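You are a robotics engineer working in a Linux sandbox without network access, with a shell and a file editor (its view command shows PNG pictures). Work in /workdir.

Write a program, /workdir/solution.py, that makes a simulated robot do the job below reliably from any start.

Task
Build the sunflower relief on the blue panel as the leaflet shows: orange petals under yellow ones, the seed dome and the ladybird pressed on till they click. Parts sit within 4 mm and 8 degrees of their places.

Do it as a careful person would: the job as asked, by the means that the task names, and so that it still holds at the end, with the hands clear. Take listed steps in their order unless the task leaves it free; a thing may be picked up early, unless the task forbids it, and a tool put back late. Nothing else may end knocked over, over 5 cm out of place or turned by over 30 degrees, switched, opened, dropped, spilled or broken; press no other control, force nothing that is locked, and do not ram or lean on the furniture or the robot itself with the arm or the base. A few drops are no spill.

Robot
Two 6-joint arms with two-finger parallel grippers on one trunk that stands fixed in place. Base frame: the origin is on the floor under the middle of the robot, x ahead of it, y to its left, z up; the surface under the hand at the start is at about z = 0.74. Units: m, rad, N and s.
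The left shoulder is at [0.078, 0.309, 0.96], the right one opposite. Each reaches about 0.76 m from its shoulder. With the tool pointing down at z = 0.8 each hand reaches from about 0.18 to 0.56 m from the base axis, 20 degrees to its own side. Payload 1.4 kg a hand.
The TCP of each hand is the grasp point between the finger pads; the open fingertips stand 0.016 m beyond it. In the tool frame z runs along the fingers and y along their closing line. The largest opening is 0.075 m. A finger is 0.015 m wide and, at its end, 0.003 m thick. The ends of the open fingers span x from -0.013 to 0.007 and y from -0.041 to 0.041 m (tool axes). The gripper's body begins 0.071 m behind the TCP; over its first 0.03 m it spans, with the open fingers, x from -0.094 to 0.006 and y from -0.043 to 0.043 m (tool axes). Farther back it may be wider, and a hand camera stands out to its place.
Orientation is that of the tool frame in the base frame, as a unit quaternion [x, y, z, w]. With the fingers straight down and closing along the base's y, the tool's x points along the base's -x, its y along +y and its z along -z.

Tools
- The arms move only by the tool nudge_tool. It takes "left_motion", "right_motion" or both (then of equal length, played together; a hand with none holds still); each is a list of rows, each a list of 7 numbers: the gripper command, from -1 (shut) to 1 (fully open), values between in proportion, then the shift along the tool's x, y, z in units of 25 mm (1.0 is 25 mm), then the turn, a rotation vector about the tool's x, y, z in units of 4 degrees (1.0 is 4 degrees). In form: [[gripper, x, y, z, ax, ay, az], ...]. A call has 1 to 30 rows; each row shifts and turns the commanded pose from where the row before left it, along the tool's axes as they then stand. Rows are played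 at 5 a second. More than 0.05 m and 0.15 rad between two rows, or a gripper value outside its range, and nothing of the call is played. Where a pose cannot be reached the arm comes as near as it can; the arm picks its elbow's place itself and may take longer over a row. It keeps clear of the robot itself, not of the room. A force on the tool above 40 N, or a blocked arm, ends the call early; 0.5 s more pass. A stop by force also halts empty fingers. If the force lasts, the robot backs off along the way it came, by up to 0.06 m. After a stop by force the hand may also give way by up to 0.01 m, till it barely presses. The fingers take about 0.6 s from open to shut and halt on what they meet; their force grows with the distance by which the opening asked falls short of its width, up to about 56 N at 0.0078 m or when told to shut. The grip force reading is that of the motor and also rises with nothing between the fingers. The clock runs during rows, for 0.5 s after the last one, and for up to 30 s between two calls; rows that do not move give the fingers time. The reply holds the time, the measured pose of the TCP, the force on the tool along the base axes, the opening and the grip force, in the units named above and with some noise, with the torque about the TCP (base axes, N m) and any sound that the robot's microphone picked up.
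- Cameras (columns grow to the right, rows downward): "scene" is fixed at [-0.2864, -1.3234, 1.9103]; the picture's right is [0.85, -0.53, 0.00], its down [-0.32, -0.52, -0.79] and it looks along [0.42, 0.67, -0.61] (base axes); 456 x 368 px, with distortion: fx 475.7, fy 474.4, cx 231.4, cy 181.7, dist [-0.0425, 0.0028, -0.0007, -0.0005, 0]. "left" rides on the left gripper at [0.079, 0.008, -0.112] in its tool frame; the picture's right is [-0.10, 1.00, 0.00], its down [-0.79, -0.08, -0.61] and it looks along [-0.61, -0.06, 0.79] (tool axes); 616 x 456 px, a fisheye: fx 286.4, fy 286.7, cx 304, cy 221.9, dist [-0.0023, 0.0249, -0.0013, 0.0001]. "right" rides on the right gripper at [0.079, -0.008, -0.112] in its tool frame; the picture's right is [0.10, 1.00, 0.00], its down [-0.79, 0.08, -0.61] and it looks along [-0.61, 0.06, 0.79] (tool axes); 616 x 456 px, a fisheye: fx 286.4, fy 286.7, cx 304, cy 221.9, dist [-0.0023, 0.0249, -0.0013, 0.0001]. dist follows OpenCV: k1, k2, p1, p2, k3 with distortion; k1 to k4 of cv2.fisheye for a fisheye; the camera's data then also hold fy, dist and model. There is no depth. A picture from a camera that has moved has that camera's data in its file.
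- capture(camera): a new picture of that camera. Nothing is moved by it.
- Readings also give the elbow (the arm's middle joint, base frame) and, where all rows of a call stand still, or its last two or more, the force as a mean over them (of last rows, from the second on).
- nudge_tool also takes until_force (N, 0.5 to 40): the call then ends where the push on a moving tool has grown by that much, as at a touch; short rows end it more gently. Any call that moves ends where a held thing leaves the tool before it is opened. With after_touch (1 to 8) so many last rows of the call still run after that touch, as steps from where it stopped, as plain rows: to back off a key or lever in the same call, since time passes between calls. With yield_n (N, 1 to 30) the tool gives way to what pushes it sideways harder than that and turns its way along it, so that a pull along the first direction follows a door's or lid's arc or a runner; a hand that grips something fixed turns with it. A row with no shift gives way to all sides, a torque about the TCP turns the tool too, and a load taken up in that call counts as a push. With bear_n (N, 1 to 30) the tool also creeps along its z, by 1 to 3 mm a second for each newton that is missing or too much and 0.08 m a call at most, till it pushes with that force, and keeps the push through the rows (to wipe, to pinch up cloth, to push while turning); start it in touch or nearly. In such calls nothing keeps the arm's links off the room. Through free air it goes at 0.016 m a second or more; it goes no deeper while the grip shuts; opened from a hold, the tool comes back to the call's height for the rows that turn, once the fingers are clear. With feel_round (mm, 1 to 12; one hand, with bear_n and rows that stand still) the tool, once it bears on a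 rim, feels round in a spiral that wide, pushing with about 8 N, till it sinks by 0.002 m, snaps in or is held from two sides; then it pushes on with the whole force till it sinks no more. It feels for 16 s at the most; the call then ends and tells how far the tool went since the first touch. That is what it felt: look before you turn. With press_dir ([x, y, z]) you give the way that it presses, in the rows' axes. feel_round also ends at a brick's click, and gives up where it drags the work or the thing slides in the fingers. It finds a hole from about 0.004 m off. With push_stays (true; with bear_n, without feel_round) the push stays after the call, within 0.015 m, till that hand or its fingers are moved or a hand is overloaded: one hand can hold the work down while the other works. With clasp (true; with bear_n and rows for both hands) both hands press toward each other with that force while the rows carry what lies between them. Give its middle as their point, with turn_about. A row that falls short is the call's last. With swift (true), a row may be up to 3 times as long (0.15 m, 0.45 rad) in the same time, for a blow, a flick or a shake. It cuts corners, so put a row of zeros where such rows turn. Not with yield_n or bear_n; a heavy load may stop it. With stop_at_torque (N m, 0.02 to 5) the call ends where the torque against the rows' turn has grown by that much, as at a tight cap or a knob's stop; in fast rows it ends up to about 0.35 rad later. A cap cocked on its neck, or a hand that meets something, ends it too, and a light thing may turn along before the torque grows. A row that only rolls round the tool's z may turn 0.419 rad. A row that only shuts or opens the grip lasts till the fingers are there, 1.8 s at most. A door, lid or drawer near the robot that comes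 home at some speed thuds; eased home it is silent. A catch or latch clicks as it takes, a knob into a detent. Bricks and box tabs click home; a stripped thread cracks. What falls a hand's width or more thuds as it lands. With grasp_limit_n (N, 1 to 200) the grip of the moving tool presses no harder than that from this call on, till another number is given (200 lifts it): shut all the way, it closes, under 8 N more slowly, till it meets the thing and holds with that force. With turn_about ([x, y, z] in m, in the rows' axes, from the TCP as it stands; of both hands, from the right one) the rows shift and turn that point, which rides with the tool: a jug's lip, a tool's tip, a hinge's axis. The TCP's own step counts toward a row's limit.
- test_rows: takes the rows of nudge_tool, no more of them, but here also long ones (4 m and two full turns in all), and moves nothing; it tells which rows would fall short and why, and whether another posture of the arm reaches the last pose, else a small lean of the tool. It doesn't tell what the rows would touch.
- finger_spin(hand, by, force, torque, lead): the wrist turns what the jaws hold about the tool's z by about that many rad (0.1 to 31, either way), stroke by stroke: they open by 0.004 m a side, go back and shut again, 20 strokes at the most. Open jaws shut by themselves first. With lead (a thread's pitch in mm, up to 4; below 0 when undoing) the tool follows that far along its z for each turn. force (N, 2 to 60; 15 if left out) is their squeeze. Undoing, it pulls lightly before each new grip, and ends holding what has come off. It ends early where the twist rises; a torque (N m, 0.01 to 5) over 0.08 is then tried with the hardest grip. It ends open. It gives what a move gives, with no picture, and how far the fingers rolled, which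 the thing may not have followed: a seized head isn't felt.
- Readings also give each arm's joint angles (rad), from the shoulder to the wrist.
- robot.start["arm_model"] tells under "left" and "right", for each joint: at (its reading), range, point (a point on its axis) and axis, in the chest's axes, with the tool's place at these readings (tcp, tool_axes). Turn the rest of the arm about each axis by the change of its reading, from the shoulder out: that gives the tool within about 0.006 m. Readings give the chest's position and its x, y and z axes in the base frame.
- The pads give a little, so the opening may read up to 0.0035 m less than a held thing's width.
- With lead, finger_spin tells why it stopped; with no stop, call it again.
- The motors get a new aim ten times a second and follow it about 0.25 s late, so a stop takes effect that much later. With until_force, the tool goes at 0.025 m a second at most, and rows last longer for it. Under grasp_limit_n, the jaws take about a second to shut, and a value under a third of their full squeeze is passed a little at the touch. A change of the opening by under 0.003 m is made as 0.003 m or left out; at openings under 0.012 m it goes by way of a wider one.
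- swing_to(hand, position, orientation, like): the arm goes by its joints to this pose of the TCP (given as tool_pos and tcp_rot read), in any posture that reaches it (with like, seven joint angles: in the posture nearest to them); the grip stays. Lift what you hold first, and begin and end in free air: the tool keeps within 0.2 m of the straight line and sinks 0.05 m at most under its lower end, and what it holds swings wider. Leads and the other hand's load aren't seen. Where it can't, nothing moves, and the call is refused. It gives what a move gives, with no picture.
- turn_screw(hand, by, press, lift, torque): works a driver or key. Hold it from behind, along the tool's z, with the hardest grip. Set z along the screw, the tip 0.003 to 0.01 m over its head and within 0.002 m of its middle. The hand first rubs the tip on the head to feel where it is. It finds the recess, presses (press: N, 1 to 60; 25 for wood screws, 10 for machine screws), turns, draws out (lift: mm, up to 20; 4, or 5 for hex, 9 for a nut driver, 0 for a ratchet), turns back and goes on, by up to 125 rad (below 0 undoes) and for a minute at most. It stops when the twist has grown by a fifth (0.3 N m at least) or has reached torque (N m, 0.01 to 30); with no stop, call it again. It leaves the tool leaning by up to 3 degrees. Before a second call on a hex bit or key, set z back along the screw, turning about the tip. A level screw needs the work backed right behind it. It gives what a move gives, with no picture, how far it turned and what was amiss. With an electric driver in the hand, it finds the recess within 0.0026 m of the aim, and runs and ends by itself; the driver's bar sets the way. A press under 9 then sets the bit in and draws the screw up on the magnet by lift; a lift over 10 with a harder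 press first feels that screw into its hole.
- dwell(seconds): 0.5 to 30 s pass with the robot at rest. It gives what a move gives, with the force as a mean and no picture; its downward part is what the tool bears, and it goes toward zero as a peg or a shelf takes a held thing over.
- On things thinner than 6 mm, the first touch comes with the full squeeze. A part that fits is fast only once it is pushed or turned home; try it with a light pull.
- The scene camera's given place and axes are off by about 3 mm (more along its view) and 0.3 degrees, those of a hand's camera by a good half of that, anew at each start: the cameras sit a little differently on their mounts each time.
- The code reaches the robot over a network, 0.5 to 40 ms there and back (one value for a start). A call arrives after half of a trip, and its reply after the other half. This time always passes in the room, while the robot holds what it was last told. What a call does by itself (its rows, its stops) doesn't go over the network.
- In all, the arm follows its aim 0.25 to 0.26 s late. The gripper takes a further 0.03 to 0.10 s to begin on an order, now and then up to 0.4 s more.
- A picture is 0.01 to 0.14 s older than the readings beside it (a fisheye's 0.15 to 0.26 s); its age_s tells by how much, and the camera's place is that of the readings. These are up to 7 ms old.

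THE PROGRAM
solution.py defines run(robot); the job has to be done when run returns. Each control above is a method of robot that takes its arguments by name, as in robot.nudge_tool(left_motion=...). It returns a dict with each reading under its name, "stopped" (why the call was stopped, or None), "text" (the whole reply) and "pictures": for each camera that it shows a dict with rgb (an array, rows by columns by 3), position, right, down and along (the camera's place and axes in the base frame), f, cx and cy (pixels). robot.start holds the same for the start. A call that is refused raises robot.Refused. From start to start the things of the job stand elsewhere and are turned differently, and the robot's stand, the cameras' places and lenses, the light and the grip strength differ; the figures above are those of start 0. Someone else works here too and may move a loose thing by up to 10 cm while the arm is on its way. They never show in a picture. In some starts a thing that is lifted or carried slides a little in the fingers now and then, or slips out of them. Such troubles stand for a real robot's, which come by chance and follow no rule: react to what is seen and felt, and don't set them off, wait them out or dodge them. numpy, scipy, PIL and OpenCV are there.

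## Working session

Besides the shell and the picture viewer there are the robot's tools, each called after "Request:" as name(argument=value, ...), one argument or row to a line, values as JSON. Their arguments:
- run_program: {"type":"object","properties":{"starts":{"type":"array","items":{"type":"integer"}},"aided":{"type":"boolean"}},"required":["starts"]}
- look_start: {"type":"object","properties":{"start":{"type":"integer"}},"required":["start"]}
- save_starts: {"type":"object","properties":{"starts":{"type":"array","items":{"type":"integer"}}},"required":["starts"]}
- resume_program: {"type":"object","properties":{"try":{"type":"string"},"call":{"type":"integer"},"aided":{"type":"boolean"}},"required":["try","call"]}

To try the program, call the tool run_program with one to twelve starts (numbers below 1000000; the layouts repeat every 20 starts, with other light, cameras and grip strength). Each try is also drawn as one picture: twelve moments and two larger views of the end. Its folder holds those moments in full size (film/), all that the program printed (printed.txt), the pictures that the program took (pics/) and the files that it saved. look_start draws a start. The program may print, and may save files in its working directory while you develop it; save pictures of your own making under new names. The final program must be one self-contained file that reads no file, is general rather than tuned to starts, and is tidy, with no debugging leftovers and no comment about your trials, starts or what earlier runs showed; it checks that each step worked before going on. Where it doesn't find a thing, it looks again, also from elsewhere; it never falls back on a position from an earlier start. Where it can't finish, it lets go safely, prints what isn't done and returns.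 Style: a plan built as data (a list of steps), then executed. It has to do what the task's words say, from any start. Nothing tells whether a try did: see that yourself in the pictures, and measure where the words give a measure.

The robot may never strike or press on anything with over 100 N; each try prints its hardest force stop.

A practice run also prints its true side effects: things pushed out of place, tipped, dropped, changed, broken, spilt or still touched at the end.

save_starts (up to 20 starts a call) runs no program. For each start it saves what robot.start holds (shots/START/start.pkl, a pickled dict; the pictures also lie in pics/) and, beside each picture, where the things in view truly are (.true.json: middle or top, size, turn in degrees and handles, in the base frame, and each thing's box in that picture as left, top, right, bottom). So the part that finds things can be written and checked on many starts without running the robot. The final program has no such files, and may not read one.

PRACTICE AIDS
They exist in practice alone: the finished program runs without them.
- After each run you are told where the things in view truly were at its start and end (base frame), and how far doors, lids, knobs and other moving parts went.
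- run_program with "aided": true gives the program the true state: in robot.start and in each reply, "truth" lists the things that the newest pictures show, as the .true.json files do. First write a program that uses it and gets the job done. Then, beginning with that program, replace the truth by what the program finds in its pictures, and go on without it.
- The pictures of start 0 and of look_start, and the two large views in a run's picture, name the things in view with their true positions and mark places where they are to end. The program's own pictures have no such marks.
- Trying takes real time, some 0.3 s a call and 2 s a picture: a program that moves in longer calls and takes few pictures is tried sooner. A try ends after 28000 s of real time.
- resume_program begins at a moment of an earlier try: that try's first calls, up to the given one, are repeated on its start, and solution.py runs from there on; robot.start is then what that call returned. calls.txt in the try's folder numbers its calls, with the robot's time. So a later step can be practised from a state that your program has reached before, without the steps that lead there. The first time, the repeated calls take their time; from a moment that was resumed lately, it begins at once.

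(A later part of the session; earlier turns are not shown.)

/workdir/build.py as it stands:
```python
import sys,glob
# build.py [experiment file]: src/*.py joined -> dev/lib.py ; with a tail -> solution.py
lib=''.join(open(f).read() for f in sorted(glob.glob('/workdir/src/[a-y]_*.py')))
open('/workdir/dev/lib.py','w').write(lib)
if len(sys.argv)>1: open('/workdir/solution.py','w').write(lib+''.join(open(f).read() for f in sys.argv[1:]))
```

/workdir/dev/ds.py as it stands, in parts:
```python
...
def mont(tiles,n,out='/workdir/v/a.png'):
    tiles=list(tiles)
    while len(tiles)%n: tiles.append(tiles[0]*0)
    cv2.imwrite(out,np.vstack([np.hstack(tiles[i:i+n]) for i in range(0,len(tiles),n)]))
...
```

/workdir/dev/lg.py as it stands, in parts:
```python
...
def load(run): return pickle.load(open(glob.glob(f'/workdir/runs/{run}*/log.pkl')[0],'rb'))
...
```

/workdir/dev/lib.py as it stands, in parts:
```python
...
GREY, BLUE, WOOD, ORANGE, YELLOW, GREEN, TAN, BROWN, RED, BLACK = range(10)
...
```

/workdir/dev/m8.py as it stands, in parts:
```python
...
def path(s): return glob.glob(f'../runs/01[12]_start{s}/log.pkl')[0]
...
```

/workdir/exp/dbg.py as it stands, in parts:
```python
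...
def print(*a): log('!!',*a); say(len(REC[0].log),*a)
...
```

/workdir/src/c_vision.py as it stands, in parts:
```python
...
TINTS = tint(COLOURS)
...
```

```bash
cd /workdir && cat runs/013_start1/log.txt | cut -c1-150 | head -150
```

```text
34 == stem seat right 0 0.0 0.02 [ 331.7 -341.4] [ 322.6 -191.7]
37 down [ 0.9  0.1  0.2  0.  -0.1  0.2] [-0.3 -0.1  5.1]
41 hand [-0.6  0.1  0.3  0.5  1.9 -0.6] 0.96 142 11.8
43 hand [ 0.1  0.1 -0.6 -0.1 -0.6  0. ] 0.97 140 11.8
45 hand [ 0.   0.  -0.2  0.1 -0.  -0. ] 0.97 140 11.8
45 miss [-1.8  1.8 19.8 -1.8  1.8 20.3] 0.96 320 [-1.  -0.1  1.2]
47 hand [ 0.8 -0.  -0.3  0.4  0.2 -0.2] 0.99 138 11.8
47 miss [ 0.9 -2.2 11.2  0.9 -1.6 10.6] 0.94 332 [-0.4 -0.   0.7]
49 hand [-0.   0.  -0.2  0.2 -0.2 -0. ] 0.97 136 11.8
49 miss [-0.2 -2.   9.7 -0.2 -2.1  9.5] 0.93 325 [-1.4 -0.8  0.6]
51 hand [-0.   0.   0.  -0.2 -0.   0. ] 0.94 131 11.8
51 miss [-0.1 -1.3  9.6 -0.1 -1.3  9.6] 0.94 321 [-0.3 -0.8  0.7]
53 hand [-0.2  0.   0.  -0.   0.1 -0. ] 0.98 137 11.8
53 miss [ 0.1  0.6 10.4  0.1  0.7 10.6] 0.93 313 [0.1 0.2 1.2]
55 hand [ 0.2  0.   0.   0.2  0.  -0.1] 1.0 140 11.8
55 miss [0.5 0.5 4.5 0.5 0.5 4.4] 0.94 315 [ 0.3 -0.4  1.4]
62 left [-0.4  0.2 -0.1  0.   0.5 -0. ] 0.98 185
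62 == leaf seat right 0 0.02 0.03 [ 300.4 -437.5] [ 286.6 -141.4]
65 down [-0.3 -0.2 -0.2  0.   0.2  0. ] [0.2 0.5 4.3]
69 hand [ 0.7  0.  -0.3  0.1  1.1  0.3] 0.92 97 40.8
71 hand [ 0.5  0.2 -0.2 -0.2  0.2 -0.5] 0.88 92 40.8
73 hand [ 0.3 -0.  -0.4 -0.2 -0.1  0.3] 0.86 90 40.8
73 miss [ 3.1 -0.5 21.5] 0.94 776 [-0.7 -0.8  1.2]
75 hand [ 0.1 -0.  -0.1 -0.1 -0.6  0.1] 0.91 97 40.8
75 miss [ 0.8 -0.4 11.6] 0.94 766 [0.1 0.5 1.5]
77 hand [ 0.   0.1 -0.1  0.1 -0.4  0. ] 0.92 97 40.8
77 miss [-0.4  0.3  9.7] 0.93 759 [-1.1 -0.8  1.1]
79 hand [ 0.3 -0.  -0.5  0.2 -0.7  0.2] 0.83 88 40.8
79 miss [ 0.8 -0.1  2.9] 0.94 750 [-1.2 -0.8  1.2]
86 left [-0.2 -0.3 -0.   1.1  0.9 -0.5] 0.98 99
86 == leaf seat right 12 0.12 0.14 [ 535.6 -370.4] [ 299.5 -240.8]
90 down [-1.3  2.3  0.1  0.5  0.3  0.2] [ 2.2 -0.3  1.8]
94 hand [-0.4 -0.3 -1.8  0.5  0.3  0.7] 0.95 104 40.8
97 hand [ 0.3  0.   0.6  0.4 -0.5 -0.5] 0.97 77 40.8
99 hand [-0.2 -0.   0.4  0.  -0.   0.5] 0.99 73 40.8
99 miss [-0.6  0.4 21.6] 0.95 741 [-0.   0.4  1. ]
101 hand [-0.   0.  -0.2  0.2 -0.6  0.2] 0.89 70 40.8
101 miss [-0.   0.  10.3] 0.94 716 [-0.7  0.4  0.8]
103 hand [ 0.1  0.1  0.1  0.2 -0.4 -0.3] 0.93 76 40.8
103 miss [-0.5  0.3  5.9] 0.95 719 [-2.1 -0.1  2.6]
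105 hand [ 0.2  0.1  0.2  0.4 -0.   0.3] 0.91 81 40.8
105 miss [-0.7 -0.4  2.7] 0.95 684 [-0.9  0.5 -0.1]
112 left [-0.7 -1.1 -0.1  1.  -1.2 -2. ] 1.0 102
112 == orange petal seat right 4 0.12 0.08 [327.8 -31.9] [ 502.3 -167.5]
116 down [-1.2  0.2 -0.2  0.2  0.1  0.1] [-1.3 -1.   4.1]
120 hand [ 0.6  0.1 -0.1 -0.6  1.3 -0.1] 0.88 84 29.4
122 hand [ 1.6  0.1 -1.3 -0.7 -1.4 -0.4] 0.94 92 29.4
124 hand [ 0.5 -0.  -0.5 -0.7 -0.2 -0. ] 0.96 91 29.4
124 miss [ 2.1 -0.3 23.1] 0.97 878 [0.7 0.6 0.7]
126 hand [-1.2 -0.1  0.5  0.2 -0.7  0.1] 0.92 81 29.4
126 miss [-0.5 -0.1 10.5] 0.96 929 [1.3 0.6 0.7]
128 hand [ 0.2  0.   0.2 -0.5  0.6  0.1] 0.96 74 29.4
128 miss [0.3 0.1 2.9] 0.97 966 [-3.3 -0.8  0.7]
135 left [ 0.4 -0.  -0.  -1.8  0.9  0.1] 1.0 85
135 == orange petal seat right 0 0.23 0.03 [295.9 113.7] [ 502.1 -219.9]
138 down [-1.1  0.5 -0.2  0.1 -0.1  0.2] [-0.1  0.9  3. ]
142 hand [ 0.6  0.1 -0.4 -0.2  1.1  0.2] 0.93 101 29.6
144 hand [ 0.7  0.1 -0.4 -0.3 -0.4 -0.6] 0.92 93 29.6
146 hand [-0.5 -0.1  0.2 -0.3  0.4  0.2] 0.93 95 29.6
146 miss [-0.8  0.6 24.4] 0.92 865 [1.5 0.3 0.3]
148 hand [-0.2 -0.1  0.5 -0.3  0.6  0.1] 0.96 99 29.6
148 miss [-0.3  0.5 12. ] 0.95 939 [-0.1  0.5  0.6]
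150 hand [ 0.3  0.1  0.  -0.3  0.1  0.1] 0.88 77 29.6
150 miss [-0.  -0.2  1. ] 0.95 975 [4.4 0.6 0.7]
157 left [-0.1 -0.1  0.2 -0.1  1.1  0.1] 0.99 93
157 == orange petal seat right 13 0.17 0.15 [437.1  40.3] [ 410.7 -218.5]
160 down [ 0.4 -2.2 -0.6 -0.3 -0.1  0.2] [0.2 0.5 2.3]
164 hand [ 0.7 -0.1  0.   0.2 -0.9  0.4] 0.91 79 29.4
166 hand [-4.6 -0.1 -3.1 -0.1  2.5 -0.2] 0.9 57 29.4
168 hand [ 0.2 -0.1  0.3 -0.2  0.2  0.1] 0.86 59 29.4
168 miss [-0.1 -2.8 23.5] 0.96 747 [-0.3  0.5  0.6]
170 hand [ 0.4 -0.   0.3 -0.1 -0.6  0. ] 0.92 73 29.4
170 miss [ 1.  -0.3  9.9] 0.94 717 [-0.6 -0.3  0.6]
172 hand [ 0.1  0.   0.1  0.  -0.1  0. ] 0.92 70 29.2
172 miss [ 0.2  0.1 10.2] 0.96 730 [0.5 0.2 0.8]
174 hand [ 0.2  0.1  0.3 -0.1 -0.2  0.2] 0.86 65 29.2
174 miss [-1.4  0.7  6. ] 0.95 724 [-0.9  0.3  2.1]
176 hand [-0.2 -0.  -0.1 -0.1  0.3 -0.1] 0.84 65 29.2
176 miss [-2.   0.2  5.5] 0.97 724 [-1.3  0.4  1.7]
183 left [ 0.1  0.2  0.1 -0.2 -0.9  0.1] 0.93 76
183 == orange petal seat left 31 0.28 0.29 [459.6 157. ] [ 411.5 -165.2]
190 down [-0.  -0.6 -0.3 -0.1  0.1  0. ] [-1.   0.3  4.4]
194 hand [-1.4  0.1 -1.   0.2 -0.3  0.2] 0.98 63 29.4
196 hand [-6.8  0.2 -2.2 -0.4  2.1  0.9] 0.78 42 29.4
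198 hand [-3.2  0.4 -2.2  0.  -0.6 -0.3] 0.8 41 29.4
198 miss [-0.9  3.7 18.5] 0.9 616 [-0.8  0.8  0.9]
200 hand [ 8.  -0.1  3.6  0.4 -1.1 -1.3] 0.75 41 29.4
200 miss [10.2  2.7 11.7] 0.85 561 [-0.3 -0.1  0.8]
202 hand [ 3.7 -0.2  0.5  0.1 -2.6 -0. ] 0.72 47 29.4
202 miss [ 3.8  1.4 12.3] 0.85 585 [-0.5  0.6  1.2]
204 hand [ 0.5  0.1  1.1  0.8  1.4 -0.4] 0.79 53 29.4
204 miss [ 0.5 -0.3 11. ] 0.87 570 [-0.6  1.1  0.6]
206 hand [ 1.  -0.2  0.8 -0.1  0.7  0.6] 0.79 53 29.4
206 miss [-2.1  0.2 10.2] 0.87 560 [-1.2  2.4  0.9]
208 hand [ 0.5 -0.1  0.3  0.   0.2  0.2] 0.77 53 29.4
208 miss [-2.5  0.2 10.6] 0.86 550 [-1.5  2.2  2. ]
210 hand [ 0.4 -0.   0.2  0.1  0.   0. ] 0.78 53 29.4
210 miss [-2.1  0.1 10.8] 0.86 549 [-2.8  3.6  1.1]
213 hand [ 0.4 -0.   0.5  0.4  0.7  0.1] 0.79 54 29.4
213 miss [ 5.4 -0.7 12.2] 0.86 582 [-1.   1.5  0.7]
215 hand [-4.6  0.5 -3.5 -0.2 -1.9 -0.3] 0.7 44 29.4
215 miss [-5.1  1.2 13.6] 0.89 616 [-1.2  2.1  0.6]
217 hand [ 1.1 -0.   0.7  0.6  0.3 -0.2] 0.75 48 29.4
217 miss [ 0.  -0.6 10. ] 0.87 579 [ 0.8 -1.1  0.3]
219 hand [ 0.1  0.1 -0.2 -0.2 -0.5 -0.2] 0.8 51 29.4
219 miss [-0.4  0.5 11.3] 0.87 561 [-1.1  1.4  0.6]
221 hand [ 0.7 -0.2 -0.4 -0.5 -1.3  0.6] 0.79 49 29.4
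221 miss [0.8 1.4 5.9] 0.84 533 [-1.6  2.7  0.6]
223 hand [-3.5  0.  -1.  -0.   1.2  0.1] 0.78 47 29.4
223 miss [-1.8  0.5  4.2] 0.82 502 [-1.6  2.1 -0. ]
230 left [0.7 0.4 0.3 0.5 0.  0. ] 0.88 71
230 == orange petal seat right 7 0.69 0.33 [580.8 -10.8] [ 458.3 -140.2]
236 down [ 0.4  1.6 -0.3  0.2 -0.   0.3] [-3.2 -1.8  1.2]
240 hand [-0.   0.2 -1.   0.5  0.4  0.1] 0.94 68 29.4
243 hand [-0.7  0.   0.5 -0.2 -0.   0.3] 0.83 59 29.4
245 hand [ 0.1  0.1 -0.1 -0.  -0.   0.2] 0.9 53 29.4
245 miss [ 0.3 -1.7 22. ] 0.87 1022 [ 0.  -0.   0.9]
247 hand [-0.4 -0.1  0.6  0.1  0.9  0.6] 0.77 33 29.4
247 miss [ 0.   0.6 11.2] 0.82 1079 [-1.3 -0.1  0.9]
249 hand [-0.5 -0.  -1.4 -0.2 -2.5 -1. ] 0.73 22 29.4
249 miss [ 0.5 -0.9  5.3] 0.82 1110 [-1.9 -0.2  2.2]
256 left [-0.7 -0.9 -0.3 -0.1 -0.9 -1.7] 0.96 45
256 == orange petal relay left 23 0.66 1.57 [661.2  65.1] [368.  16.]
262 down [ 1.8  0.  -0.   0.1 -0.3 -0.1] [-2.7  0.5  1.9]
266 hand [-2.4 -0.1 -0.4 -0.   0.7 -0. ] 0.86 66 29.6
268 hand [ 0.6  0.1 -0.3  0.2 -0.   0.3] 0.76 59 29.6
275 == orange petal seat right 0 0.01 0.08 [370.7  15.6] [ 457.4 -246.9]
280 down [-0.2  0.4 -0.4  0.2 -0.2  0. ] [ 0.  -0.3  3.3]
284 hand [-0.3  0.2  0.2 -0.2  0.8  0.2] 0.84 92 29.6
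286 hand [ 0.2 -0.1 -0.7 -0.2 -0.8 -0.3] 0.9 97 29.6
288 hand [ 0.1  0.  -0.2 -0.4 -0.6  0.1] 0.9 87 29.6
288 miss [-1.4  1.6 23.1] 0.89 1165 [-0.1  0.6  0.5]
290 hand [-0.1 -0.   0.2 -0.3  0.6 -0.1] 0.94 96 29.6
290 miss [ 0.9 -0.2 11.5] 0.87 1158 [-0.5  0.3  0.6]
292 hand [ 0.   0.   0.   0.  -0.1 -0. ] 0.93 96 29.6
292 miss [ 1.  -0.1 10.1] 0.86 1135 [-1.2  0.1  1.1]
294 hand [-0.  -0.   0.  -0.1 -0.1  0.1] 0.94 90 29.6
294 miss [ 1.1 -1.7  9.7] 0.87 1154 [-1.1 -0.4  0.2]
296 hand [ 0.1 -0.   0.2 -0.1  0.5 -0.1] 0.94 95 29.6
296 miss [-0.9  0.4 10.4] 0.89 1193 [ 0.7 -0.1  0.8]
298 hand [0.  0.  0.2 0.  0.5 0. ] 0.89 91 29.6
298 miss [-0.1  0.2  7.4] 0.88 1182 [-0.4 -0.5  0.9]
300 hand [-0.1 -0.   0.  -0.  -0.4 -0. ] 0.89 82 29.6
300 miss [-0.3 -0.1  1.7] 0.9 1236 [-2.4 -0.6  0.7]
307 left [-0.4 -0.9  0.7 -0.3  1.7 -1.5] 1.0 96
307 == yellow petal seat right 9 0.12 0.08 [274.4  44.6] [ 405.2 -193.4]
310 down [-0.2 -1.5  1.  -0.1 -0.1  0.1] [ 0.2 -0.8  3.5]
314 hand [ 0.6 -0.  -1.5  1.   0.6  0. ] 0.87 93 29.6
316 hand [-0.2 -0.   0.5  0.3 -0.7  0.1] 0.86 86 29.6
318 hand [-0.   0.1  0.1  0.3  0.3 -0.2] 0.85 82 29.6
```

View /workdir/runs/013_start1/film.png

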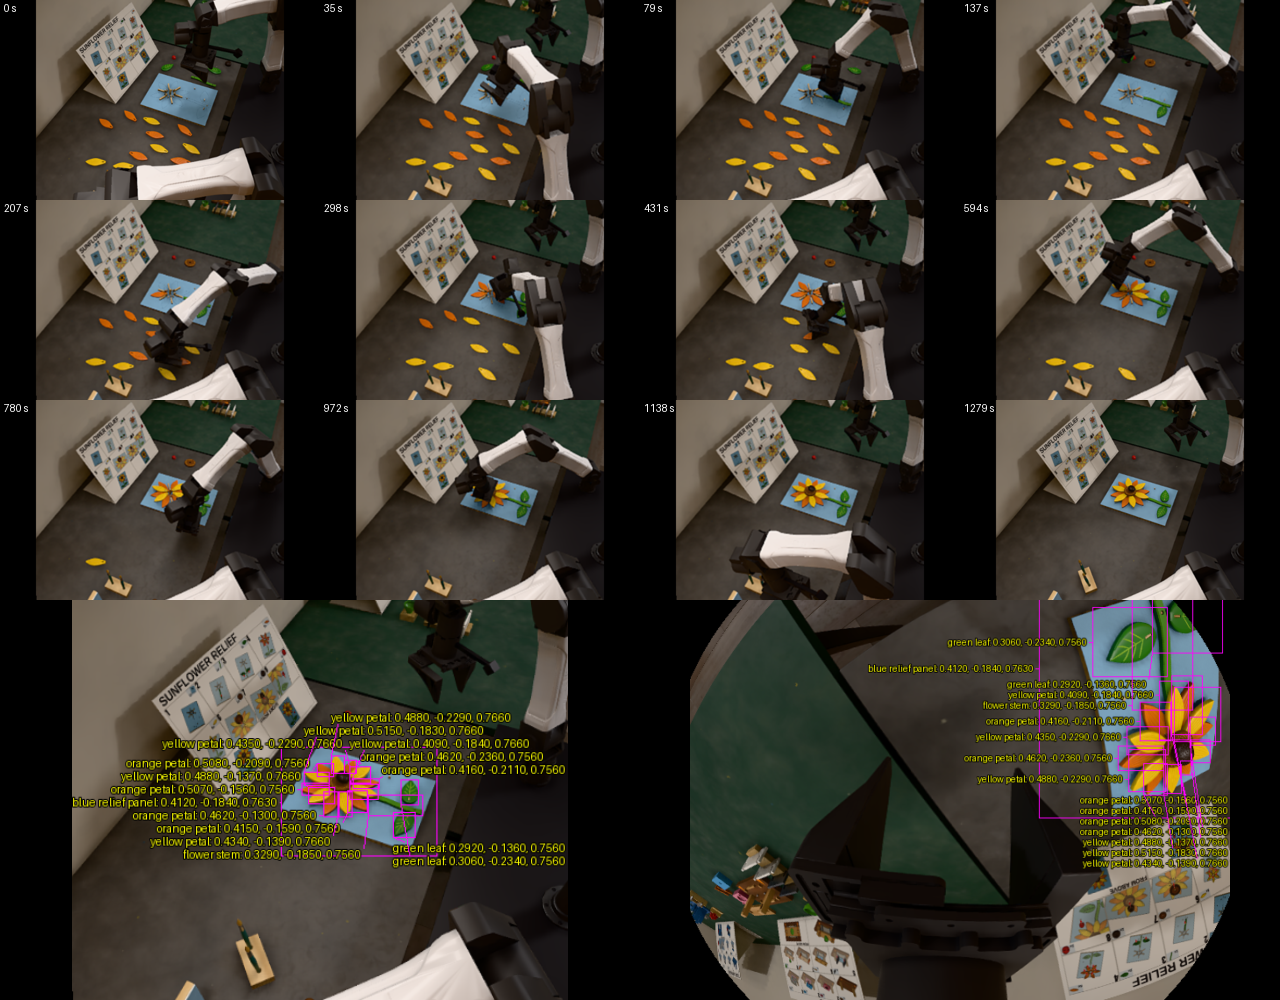

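```bash
cd /workdir && cat runs/013_start1/log.txt | cut -c1-130 | sed -n '150,400p' | grep -v -E '^[0-9]+ (hand|miss)' ; cat runs/013_start1/log.txt | cut -c1-130 | sed -n '150,400p' | grep -A40 'seed ring'
```

```text
331 left [ 0.3 -0.4  0.2 -0.8  0.8 -0.9] 0.97 97
331 == yellow petal seat right 12 0.22 0.11 [480.3 -22.5] [ 431. -240.]
334 down [-0.5 -0.1  0.1 -0.2  0.  -0.4] [-0.4 -0.3  1.3]
359 left [-0.  -0.6  0.5  2.7 -1.7 -1. ] 0.98 94
361 left [-0.3  0.7 -3.  -1.3  0.9 -0.7] 0.76 82
363 press 8 [0.8 0.5 0.9] [1.4 0.2 6.2] 0
364 press 14 [0.8 0.6 0.4] [1.3 0.2 9. ] 0
368 left [-0.3  0.8 -3.  -2.   1.1 -0.7] 0.78 84
368 == yellow petal seat right 5 0.21 0.15 [400.4  92.5] [ 511.3 -195.4]
371 down [ 1.   1.3 -0.2  0.3  0.1  0.2] [-0.4 -0.8  3. ]
396 left [ 1.  -0.4 -0.2 -1.8  1.8  1.2] 0.94 80
396 == yellow petal relay left 24 0.01 1.09 [327.7 183.4] [288. -16.]
399 !! the yellow petal is not where it was seen; looking again
404 == yellow petal relay left 24 0.01 1.09 [326.  181.6] [272.  32.]
407 down [-2.3  0.4  0.2 -0.   0.3  0.2] [0.4 0.3 5.5]
420 == yellow petal seat right 0 0.0 0.03 [270.1  31.8] [ 485.6 -149.1]
424 down [ 1.8  0.1 -0.5  0.1 -0.2  0.1] [-0.1 -0.1  3.9]
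443 left [ 0.  -0.2  0.6  0.5  0.7 -0.4] 0.9 94
443 == yellow petal relay left 16 0.03 1.12 [500.5 216.7] [272.  16.]
444 !! the right arm fell short; looking again
449 == yellow petal relay left 22 0.22 1.32 [608.9 242.2] [272.   0.]
450 !! the right arm fell short; looking again
455 == yellow petal relay left 20 0.09 1.19 [500.5 216.9] [272.   0.]
460 down [-0.3  0.5  0.5 -0.1 -0.1 -0.1] [-1.5  0.9  3.6]
473 == yellow petal seat right 8 0.04 0.07 [271.5  -1.8] [ 432.5 -147.7]
476 !! the yellow petal is not where it was seen; looking again
481 == yellow petal seat right 8 0.04 0.07 [312.8 -29.2] [ 432.5 -147.6]
484 down [-0.4 -0.2 -1.1  0.2  0.1  0.3] [-0.3  0.2  3.7]
511 left [-0.1  1.4  0.9 -0.1 -1.5  2.4] 0.95 92
511 == yellow petal relay left 21 0.4 1.26 [608.2 242.6] [384.   0.]
516 down [ 1.9 -1.3  0.1 -0.2  0.  -0. ] [-0.9  0.4  1.4]
529 == yellow petal seat right 0 0.07 0.06 [385.3  -2.6] [ 484.2 -240.2]
533 down [-0.3 -0.4 -0.1  0.2  0.3  0.3] [ 0.  -0.3  3.5]
571 left [-0.1 -1.  -0.1 -0.6  1.5 -1.6] 0.88 90
571 == seed ring seat right 0 0.01 0.01 [ 438.3 -446.4] [ 458.2 -193.9]
574 down [-0.8 -0.5  0.8 -0.2  0.2 -0.1] [-1.3  0.5  2.4]
595 left [-0.1 -0.1  1.6  0.   0.7 -0. ] 0.72 74
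595 == seed dome seat right 3 0.27 0.25 [ 244.4 -516.5] [ 458.1 -194. ]
599 down [-1.8  2.2  0.8  0.4  0.5 -0. ] [-0.7  1.4  5.7]
611 !! the seed dome is not seen in the fingers; looking again
622 == seed dome seat right 0 0.06 0.31 [382.6  50.5] [ 458.2 -193.9]
625 down [ 1.5 -0.9  0.5  0.1 -0.1  0.1] [-1.  -0.4  3.2]
646 left [-0.3 -0.6  0.5 -1.7  1.5  0. ] 0.49 29
646 !! the seed dome is not on its peg; looking again
650 search seed dome
652 search seed dome
654 == seed dome relay left 11 0.21 1.99 [267.6 314.4] [304.   0.]
656 !! the left arm fell short; looking again
661 == seed dome relay left 11 0.21 1.99 [267.6 314.4] [288.   0.]
662 !! the left arm fell short; looking again
667 == seed dome relay left 11 0.21 1.99 [267.7 314.3] [288.   0.]
668 !! the left arm fell short; looking again
673 == seed dome relay left 11 0.21 1.99 [267.8 314.3] [288.   0.]
674 !! the left arm fell short; looking again
679 == seed dome relay left 11 0.21 1.99 [267.8 314.3] [288.   0.]
680 !! the left arm fell short; looking again
685 == seed dome relay left 11 0.21 1.99 [267.9 314.3] [288.   0.]
686 !! the left arm fell short; looking again
691 == seed dome relay left 11 0.21 1.99 [268.  314.3] [288.   0.]
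692 !! the left arm fell short; looking again
697 == seed dome relay left 11 0.21 1.99 [268.  314.2] [288.   0.]
698 !! the left arm fell short; looking again
703 == seed dome relay left 11 0.21 1.99 [268.1 314.2] [288.   0.]
704 !! the left arm fell short; looking again
709 == seed dome relay left 11 0.21 1.99 [268.2 314.2] [288.   0.]
710 !! the left arm fell short; looking again
715 == seed dome relay left 11 0.21 1.99 [268.2 314.2] [288.   0.]
716 !! the left arm fell short; looking again
721 == seed dome relay left 11 0.21 1.99 [268.3 314.1] [288.   0.]
722 !! the left arm fell short; looking again
727 == seed dome relay left 11 0.21 1.99 [268.4 314.1] [288.   0.]
728 !! the left arm fell short; looking again
733 == seed dome relay left 11 0.21 1.99 [268.4 314.1] [288.   0.]
734 !! the left arm fell short; looking again
739 search seed dome
741 search seed dome
743 search seed dome
745 search seed dome
747 search seed dome
750 search seed dome
753 search seed dome
755 search seed dome
759 search seed dome
763 search seed dome
766 search seed dome
768 search seed dome
770 search seed dome
774 search seed dome
776 !! Not done: 1 x seed dome, 1 x ladybird
571 == seed ring seat right 0 0.01 0.01 [ 438.3 -446.4] [ 458.2 -193.9]
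574 down [-0.8 -0.5  0.8 -0.2  0.2 -0.1] [-1.3  0.5  2.4]
578 hand [-0.4 -0.  -0.1 -0.4  0.   0.4] 0.87 111 57.6
580 hand [ 0.2  0.1 -0.3 -0.  -0.4 -0.8] 0.8 92 57.6
582 hand [ 0.   0.   0.  -0.3  0.3  0.9] 0.74 89 57.6
582 miss [-0.1 -1.2 31.6] 0.72 578 [-0.1 -0.3  0.7]
584 hand [ 0.   0.  -0.   0.2  0.1 -1. ] 0.67 81 57.6
584 miss [ 1.7 -0.6 19.8] 0.72 598 [-0.1  0.1  1.1]
586 hand [ 0.4  0.2  1.3 -0.6  6.7  0.6] 0.67 80 57.6
586 miss [-0.2  0.5 17.6] 0.71 584 [1.1 0.5 0.1]
588 hand [-0.1 -0.1  0.2 -0.1  0.5 -0.9] 0.69 82 57.6
588 miss [ 0.6  0.3 10.1] 0.7 600 [ 2.5  0.7 -1. ]
595 left [-0.1 -0.1  1.6  0.   0.7 -0. ] 0.72 74
595 == seed dome seat right 3 0.27 0.25 [ 244.4 -516.5] [ 458.1 -194. ]
599 down [-1.8  2.2  0.8  0.4  0.5 -0. ] [-0.7  1.4  5.7]
603 hand [ 1.1  0.1 -1.1 -0.   1.3 -1. ] 0.76 55 33.2
605 hand [ 0.1  0.  -1.3  0.  -0.7  0.2] 0.65 36 33.2
607 hand [ 0.1  0.   0.5  0.1 -0.4 -0.1] 0.59 42 33.2
607 miss [ 0.6 -0.5 24.3] 0.82 819 [0.8 0.2 0.7]
609 hand [  1.2  -0.1   0.    0.  -10.2   0.3] 0.59 42 33.2
609 miss [0.  1.8 8.9] 0.82 843 [-1.5 -1.1  0.5]
611 hand [-0.   0.1 -0.2  0.1  0.1 -0.3] 0.46 33 33.2
611 !! the seed dome is not seen in the fingers; looking again
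615 hand [0.  0.1 0.1 0.1 0.  0. ] 0.82 60 33.2
622 == seed dome seat right 0 0.06 0.31 [382.6  50.5] [ 458.2 -193.9]
625 down [ 1.5 -0.9  0.5  0.1 -0.1  0.1] [-1.  -0.4  3.2]
629 hand [-1.6  0.2 -0.7 -0.1  0.3 -1.8] 0.76 52 33.2
631 hand [ 3.4  0.3 -3.8 -0.2 13.7 -1.3] 0.81 46 33.2
633 hand [ 0.3  0.2 -0.3 -0.3 -0.1 -0.9] 0.73 41 33.2
633 miss [ 0.4 -0.6 22.4] 0.71 622 [0.8 0.2 0.3]
635 hand [ 1.7 -0.1 -1.3 -0.1 -3.3 -1.5] 0.71 40 33.2
635 miss [ 5.2 -1.5 16.1] 0.71 629 [-0.2  0.3  1. ]
637 hand [-0.1 -0.   0.   0.  -0.7  0.9] 0.74 43 33.2
637 miss [-0.3 -0.6 12.7] 0.72 648 [-1.1 -0.4  1. ]
639 hand [-0.5 -0.   0.5  0.1  2.5 -0.2] 0.67 38 33.2
639 miss [-1.4 -1.3  5.9] 0.71 657 [-2.  -0.9  0.7]
646 left [-0.3 -0.6  0.5 -1.7  1.5  0. ] 0.49 29
646 !! the seed dome is not on its peg; looking again
650 search seed dome
652 search seed dome
654 == seed dome relay left 11 0.21 1.99 [267.6 314.4] [304.   0.]
```

```bash
cd /workdir && cat dev/rp.py dev/st.py dev/m12.py dev/m13.py dev/lg.py; ls /tmp/*.pkl | head -50
```

```text
# replay a logged run through the current solution up to a call; returns the builder. Calls are matched by index.
import sys,pickle,glob,importlib.util,numpy as np,cv2
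class Done(BaseException): pass
class Play:
    Refused=RuntimeError
    def __init__(s,start,log,stop): s.start,s.log,s.i,s.stop=start,log,0,stop
    def __getattr__(s,n):
        def f(**k):
            if s.i>=s.stop: raise Done
            m,kk,r=s.log[s.i]; assert m==n,(s.i,m,n); s.i+=1; return r
        return f
def module(run):
    d=glob.glob(f'/workdir/runs/{run}')[0]; spec=importlib.util.spec_from_file_location('sol',d+'/solution.py'); S=importlib.util.module_from_spec(spec); sys.modules['sol']=S; spec.loader.exec_module(S); return S,d
def states(run,calls):
    """state at the given captures of a run, by replaying with that run's own program"""
    S,d=module(run); start,log=pickle.load(open(d+'/log.pkl','rb')); R=Play(start,log,max(calls)+1); out={}; Bs=[]
    S.log=S.print=lambda *a:None
    init=S.Builder.__init__; look=S.Arm.look
    def i2(s,r): init(s,r); Bs.append(s)
    def l2(a):
        i=R.i; v=look(a); b=Bs[0]
        if i in calls: out[i]=dict(pic=log[i][2]['pictures'][a.side],gain=a.gain,cam=v.cam,tool=v.tool,width=v.width,panel=b.panel,bpanel=b.bench.panel and b.bench.panel.pose,grip=b.held and b.held.grip,
            relief=[(s.points,s.colour,s.traced) for s in b.bench.relief.solids],loose=[(t.kind.name,t.pose) for t in b.bench.loose],truth=log[i][2].get('truth'))
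        return v
    S.Builder.__init__=i2; S.Arm.look=l2
    try: S.job(R)
    except Done: pass
    except AssertionError as e: print('diverged',e)
    return out
if __name__=='__main__':
    pickle.dump(states(sys.argv[1],set(range(2000))),open(f'/tmp/S_{sys.argv[1]}.pkl','wb'))
from ds import *
def states(run): return pickle.load(open(f'/tmp/S_{run}.pkl','rb'))
def view(d):
    v=View(d['pic'],d['gain']); v.cam,v.tool,v.width=d['cam'],d['tool'],d['width']; v.hand=(hand_model(v.width),v.tool); return v
def relief(d): return Model([Solid(*s) for s in d['relief']],PANEL.model.lines)
def six(T): u=untwist(T); return np.r_[u[:3],u[3:]/DEG]
def drawn(v,model,pose,others,r=60,sc=3,at=None,reach=2):
    p,n,o,f,_=v.edges(model,pose,others,reach); c=pose[:3,3] if at is None else at
    im=crop(v,c,r,sc)[::-1,::-1].copy(); u=v.project(np.array(c,float))
    for q,ff,oo in zip((v.project(apply(pose,p))-u+r)*sc,f,o): cv2.circle(im,(int(round(q[0])),int(round(q[1]))),1,(0,255,0) if ff and abs(oo)<1 else (255,0,255),-1)
    return im[::-1,::-1]
from m8 import *
robot,arms,B,views=surveyed(glob.glob(f'../runs/{sys.argv[1]}/log.pkl')[0]); B.study(views); B.map_clutter()
h=Terrain(B).heights; im=cv2.applyColorMap((np.sqrt((h-740).clip(0,250)/250)*255).astype(np.uint8),cv2.COLORMAP_JET)
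im=np.transpose(im,(1,0,2))[::-1,::-1]; im=cv2.resize(im[50:450,:540],(616,456),interpolation=cv2.INTER_NEAREST)
known=[(t.kind.model,t.pose) for t in B.loose+[B.panel]]
tiles=[im]
for i in map(int,sys.argv[2:]):
    v=views[i]; vo=v.clutter_votes(known); p=(255*(v.rgb.clip(0,255)/255)**.7).astype(np.uint8)[...,::-1].copy()
    e=cv2.morphologyEx((vo>0).astype(np.uint8),cv2.MORPH_GRADIENT,square(2)); p[e>0]=(255,0,255); tiles.append(p[::-1,::-1])
mont(tiles,3)
from st import *
S=states('013_start1'); tiles=[]
for i in (602,604,606,608,610,628,630,634,638,645):
    d=S[i]; v=view(d); R=relief(d); P=d['panel'] if d['panel'] is not None else d['bpanel']
    g=v.tool@inv(d['grip']) if d['grip'] is not None else P@FLOWER@flat(z=25.4)
    f=v.fit(R,P,[v.hand,(DOME.model,g)],spread(5,5,4,1,1,1),(12,7,4,2,2)); P=f.pose
    if d['grip'] is None: g=P@FLOWER@flat(z=25.4)
    o=[v.hand,(R,P)]; f=v.fit(DOME.model,g,o,spread(1.5,.5,1,1,2,2),(7,4,2,2)); print(i,f.support,f.count)
    tiles.append(drawn(v,DOME.model,f.pose,o,r=55,sc=3,at=g[:3,3]+[0,0,8]))
mont(tiles,5)
from ds import *
import glob
def load(run): return pickle.load(open(glob.glob(f'/workdir/runs/{run}*/log.pkl')[0],'rb'))
if __name__=='__main__':
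    st,log=load(sys.argv[1])
    for i in range(int(sys.argv[2]),int(sys.argv[3])):
        n,k,r=log[i]
        side='left' if 'left_motion' in k or k.get('hand')=='left' or k.get('camera')=='left' else 'right'
        if n=='capture': print(i,'capture',side); continue
        rows=k.get(side+'_motion',[])
        extra={a:b for a,b in r.items() if not a.startswith(('left','right','chest','truth','pict','text','time')) and b is not None}
        extra.update({a:b for a,b in r.items() if 'short' in a or 'reach' in a})
        print(i,n[:5],side,len(rows),round(r['time'],1),np.array(r[side+'_tool_pos'])*1e3,np.array(r[side+'_joint angles'])[[0,1,3,4,5,6]],r[side+'_ft_force'],round(r[side+'_width']*1e3,1),extra)
/tmp/F_013_start1.pkl
/tmp/S_013_start1.pkl
/tmp/all_009_start16.pkl
/tmp/all_009_start19.pkl
/tmp/all_010_start13.pkl
/tmp/all_010_start16.pkl
/tmp/all_010_start19.pkl
/tmp/lady.pkl
/tmp/st_0.pkl
/tmp/st_008_start3.pkl
/tmp/st_008_start4.pkl
/tmp/st_008_start7.pkl
/tmp/st_010_start13.pkl
/tmp/st_010_start16.pkl
/tmp/st_010_start19.pkl
/tmp/st_1.pkl
/tmp/st_10.pkl
/tmp/st_11.pkl
/tmp/st_12.pkl
/tmp/st_13.pkl
/tmp/st_14.pkl
/tmp/st_15.pkl
/tmp/st_16.pkl
/tmp/st_17.pkl
/tmp/st_18.pkl
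/tmp/st_19.pkl
/tmp/st_2.pkl
/tmp/st_3.pkl
/tmp/st_4.pkl
/tmp/st_5.pkl
/tmp/st_6.pkl
/tmp/st_7.pkl
/tmp/st_8.pkl
/tmp/st_9.pkl
```

```bash
cd /workdir && python build.py && cd dev && python m13.py && cat m14.py m15.py m16.py
```

```text
602 0.7733333333333333 58
604 0.5357142857142857 30
606 0.6142857142857143 43
608 0.5492957746478874 39
610 0.44285714285714284 31
628 0.7534246575342466 55
630 0.4782608695652174 33
634 0.6140350877192983 35
638 0.6428571428571429 36
645 0.3392857142857143 19
from st import *
import re
NAME={'stem':'flower stem','leaf':'green leaf'}
def frames(run):
    S=states(run); L=[l.split() for l in open(f'../runs/{run}/log.txt')]; starts=[(int(l[0]),next(k for k in PARTS if ' '.join(l[2:]).startswith(k.name))) for l in L if l[1]=='==']
    out=[]
    for i,d in S.items():
        if d['grip'] is None: continue
        n,kind=[s for s in starts if s[0]<=i][-1]; v=view(d); R=relief(d); g=v.tool@inv(d['grip'])
        f=v.fit(R,d['bpanel'],[v.hand,(kind.model,g)],spread(5,5,4,1,1,1),(12,7,4,2,2)); P=f.pose if f.support>.5 else None
        T=[t for t in d['truth'] if t['name']==NAME.get(kind.name,kind.name)]; TP=[t for t in d['truth'] if 'panel' in t['name']]; rel=None
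        if T and TP and P is not None:
            t=min(T,key=lambda t:np.linalg.norm(np.array(t['centre'])*1e3-g[:3,3])); c=np.array(t['centre'])*1e3
            if np.linalg.norm(c-g[:3,3])<30: rel=apply(P@inv(tpose(TP[0])),c)
        out.append(dict(i=i,n=n,kind=kind.name,P=P if P is not None else d['bpanel'],true=rel,ps=(f.support,f.count)))
    pickle.dump(out,open(f'/tmp/F_{run}.pkl','wb'))
if __name__=='__main__':
    run=sys.argv[1]; frames(run); S=states(run); F=pickle.load(open(f'/tmp/F_{run}.pkl','rb')); last=None
    for f in F:
        if f['true'] is None or f['n'] not in (112,157,183,230,529): continue
        d=S[f['i']]; kind=next(k for k in PARTS if k.name==f['kind'])
        if f['n']!=last: g0=d['grip']; last=f['n']; print()
        print(f['i'],f['kind'][:6],'true vs nominal',apply(g0@inv(d['tool']),f['true'])-[0,0,kind.height/2],'true vs used',apply(d['grip']@inv(d['tool']),f['true'])-[0,0,kind.height/2],np.round(f['ps'],2))
    print(S[200]['truth'][:2])
from st import *
run=sys.argv[1]; S=states(run); F=pickle.load(open(f'/tmp/F_{run}.pkl','rb')); by={}
for f in F: by.setdefault(f['n'],[]).append(f)
for n,fs in by.items():
    kind=next(k for k in PARTS if k.name==fs[0]['kind']); g0=S[fs[0]['i']]['grip']
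    e=np.array([apply(g0@inv(S[f['i']]['tool']),f['true'])-[0,0,kind.height/2] for f in fs if f['true'] is not None and f['ps'][1]>300])
    tl=[t.get('tilt') for f in fs for t in S[f['i']]['truth'] if kind.name.split()[-1] in t['name'] and np.linalg.norm(np.array(t['centre'])*1e3-S[f['i']]['tool'][:3,3])<30]
    print(n,kind.name,len(fs),len(e),*((e.mean(0),e.std(0)) if len(e) else ()),tl[:8])
print([t['name'] for t in S[634]['truth']])
from st import *
import lib
run=sys.argv[1]; S=states(run); F=pickle.load(open(f'/tmp/F_{run}.pkl','rb')); by={}
for f in F: by.setdefault(f['n'],[]).append(f)
C=[]
for n,fs in by.items():
    kind=next(k for k in PARTS if k.name==fs[0]['kind']); g0=S[fs[0]['i']]['grip']
    e=[apply(g0@inv(S[f['i']]['tool']),f['true'])-[0,0,kind.height/2] for f in fs if f['true'] is not None and f['ps'][1]>300]
    if len(e)<4: continue
    e=np.mean(e,0)
    for j,f in enumerate(fs[:6]):
        d=S[f['i']]; v=view(d); C.append((kind,v,v.tool@inv(g0),[v.hand,(relief(d),f['P'])],e,j,n))
def ev(tag,sig,slide=np.zeros(6)):
    E=[];Q=[]
    for kind,v,g,o,e,j,n in C:
        f=v.fit(kind.model,g@twist(slide),o,sig,(7,4,2,2)); u=six(inv(g)@f.pose); u[:3]=apply(inv(g)@f.pose,[0,0,4])-[0,0,4]-e; E.append(u); Q.append(f.support)
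    E=np.array(E); first=np.array([c[5]==0 for c in C]); print(tag,'mean',E.mean(0),'sd',E.std(0),'max',abs(E).max(0),'first sd',E[first].std(0)[:3],'sup',np.round([np.mean(Q),min(Q)],2))
for sw in (.001,.5,1.5):
    lib.SWELL=sw
    ev(f'{sw} wide',spread(3,1,2,1,4,4)); ev(f'{sw} mid ',spread(1.5,.5,1,1,2,2)); ev(f'{sw} tight',spread(1.5,.5,.4,.7,1,1))
```

View /workdir/v/a.png

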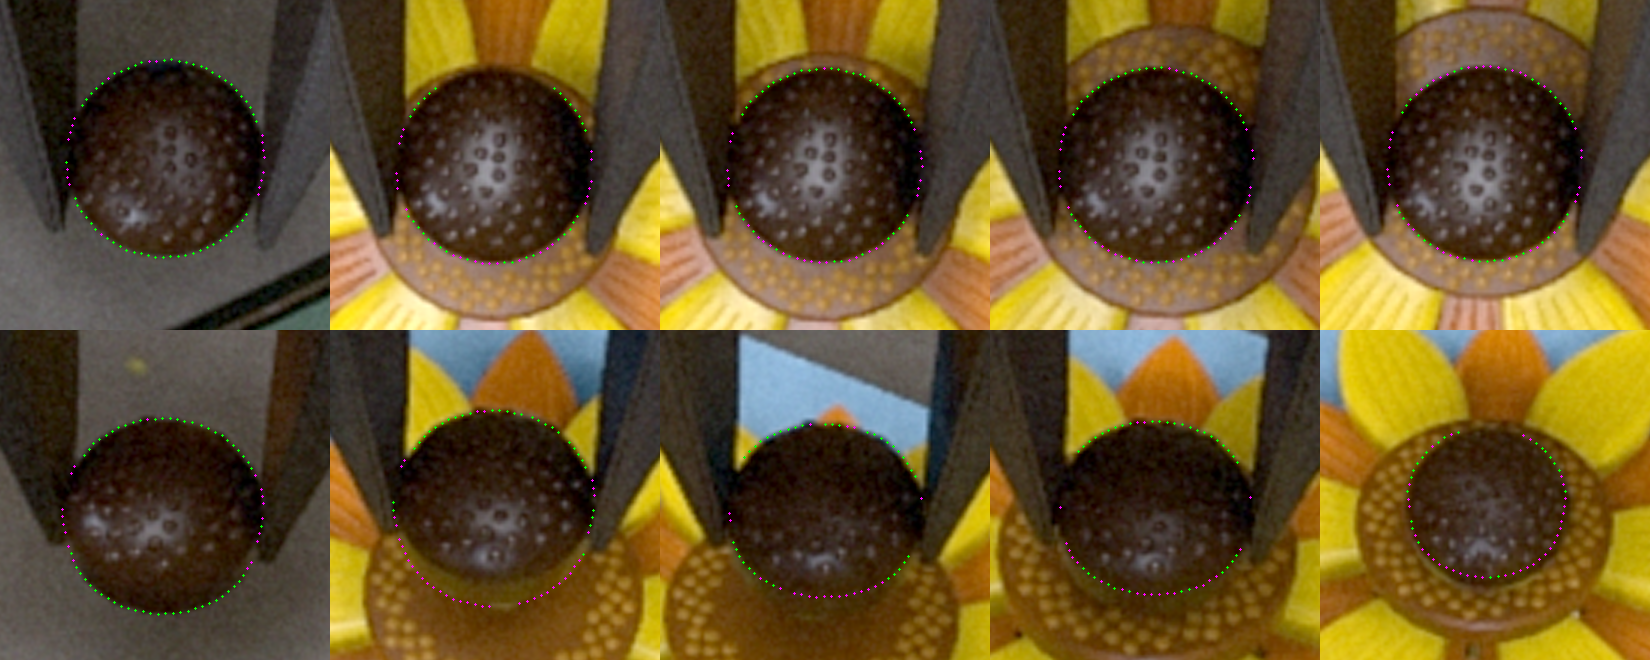

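```bash
cd /workdir/dev && cat > m17.py <<'E'
from m8 import *
T=[]
for s in range(20):
    st,_=pickle.load(open(path(s),'rb')); im=st['pictures']['scene']['rgb']; im=(255*(im/255)**.75).astype(np.uint8)[...,::-1].copy()
    cv2.putText(im,str(s),(5,25),0,.9,(0,255,255),2); T.append(im)
mont(T[:12],4); mont(T[12:],4,'/workdir/v/b.png')
names='GREY BLUE WOOD ORANGE YELLOW GREEN TAN BROWN RED BLACK'.split()
D=np.linalg.norm(TINTS[:,None]-TINTS,axis=2)
print(sorted((round(D[i,j],3),names[i],names[j]) for i in range(10) for j in range(i))[:14])
E
python m17.py
```

```text
[(np.float64(0.081), 'TAN', 'ORANGE'), (np.float64(0.11), 'BLACK', 'GREY'), (np.float64(0.12), 'TAN', 'YELLOW'), (np.float64(0.129), 'TAN', 'WOOD'), (np.float64(0.134), 'BROWN', 'TAN'), (np.float64(0.14), 'YELLOW', 'ORANGE'), (np.float64(0.151), 'BROWN', 'WOOD'), (np.float64(0.157), 'WOOD', 'GREY'), (np.float64(0.167), 'YELLOW', 'WOOD'), (np.float64(0.169), 'BLUE', 'GREY'), (np.float64(0.19), 'BROWN', 'GREY'), (np.float64(0.192), 'ORANGE', 'WOOD'), (np.float64(0.196), 'BLACK', 'BLUE'), (np.float64(0.198), 'BROWN', 'ORANGE')]
```

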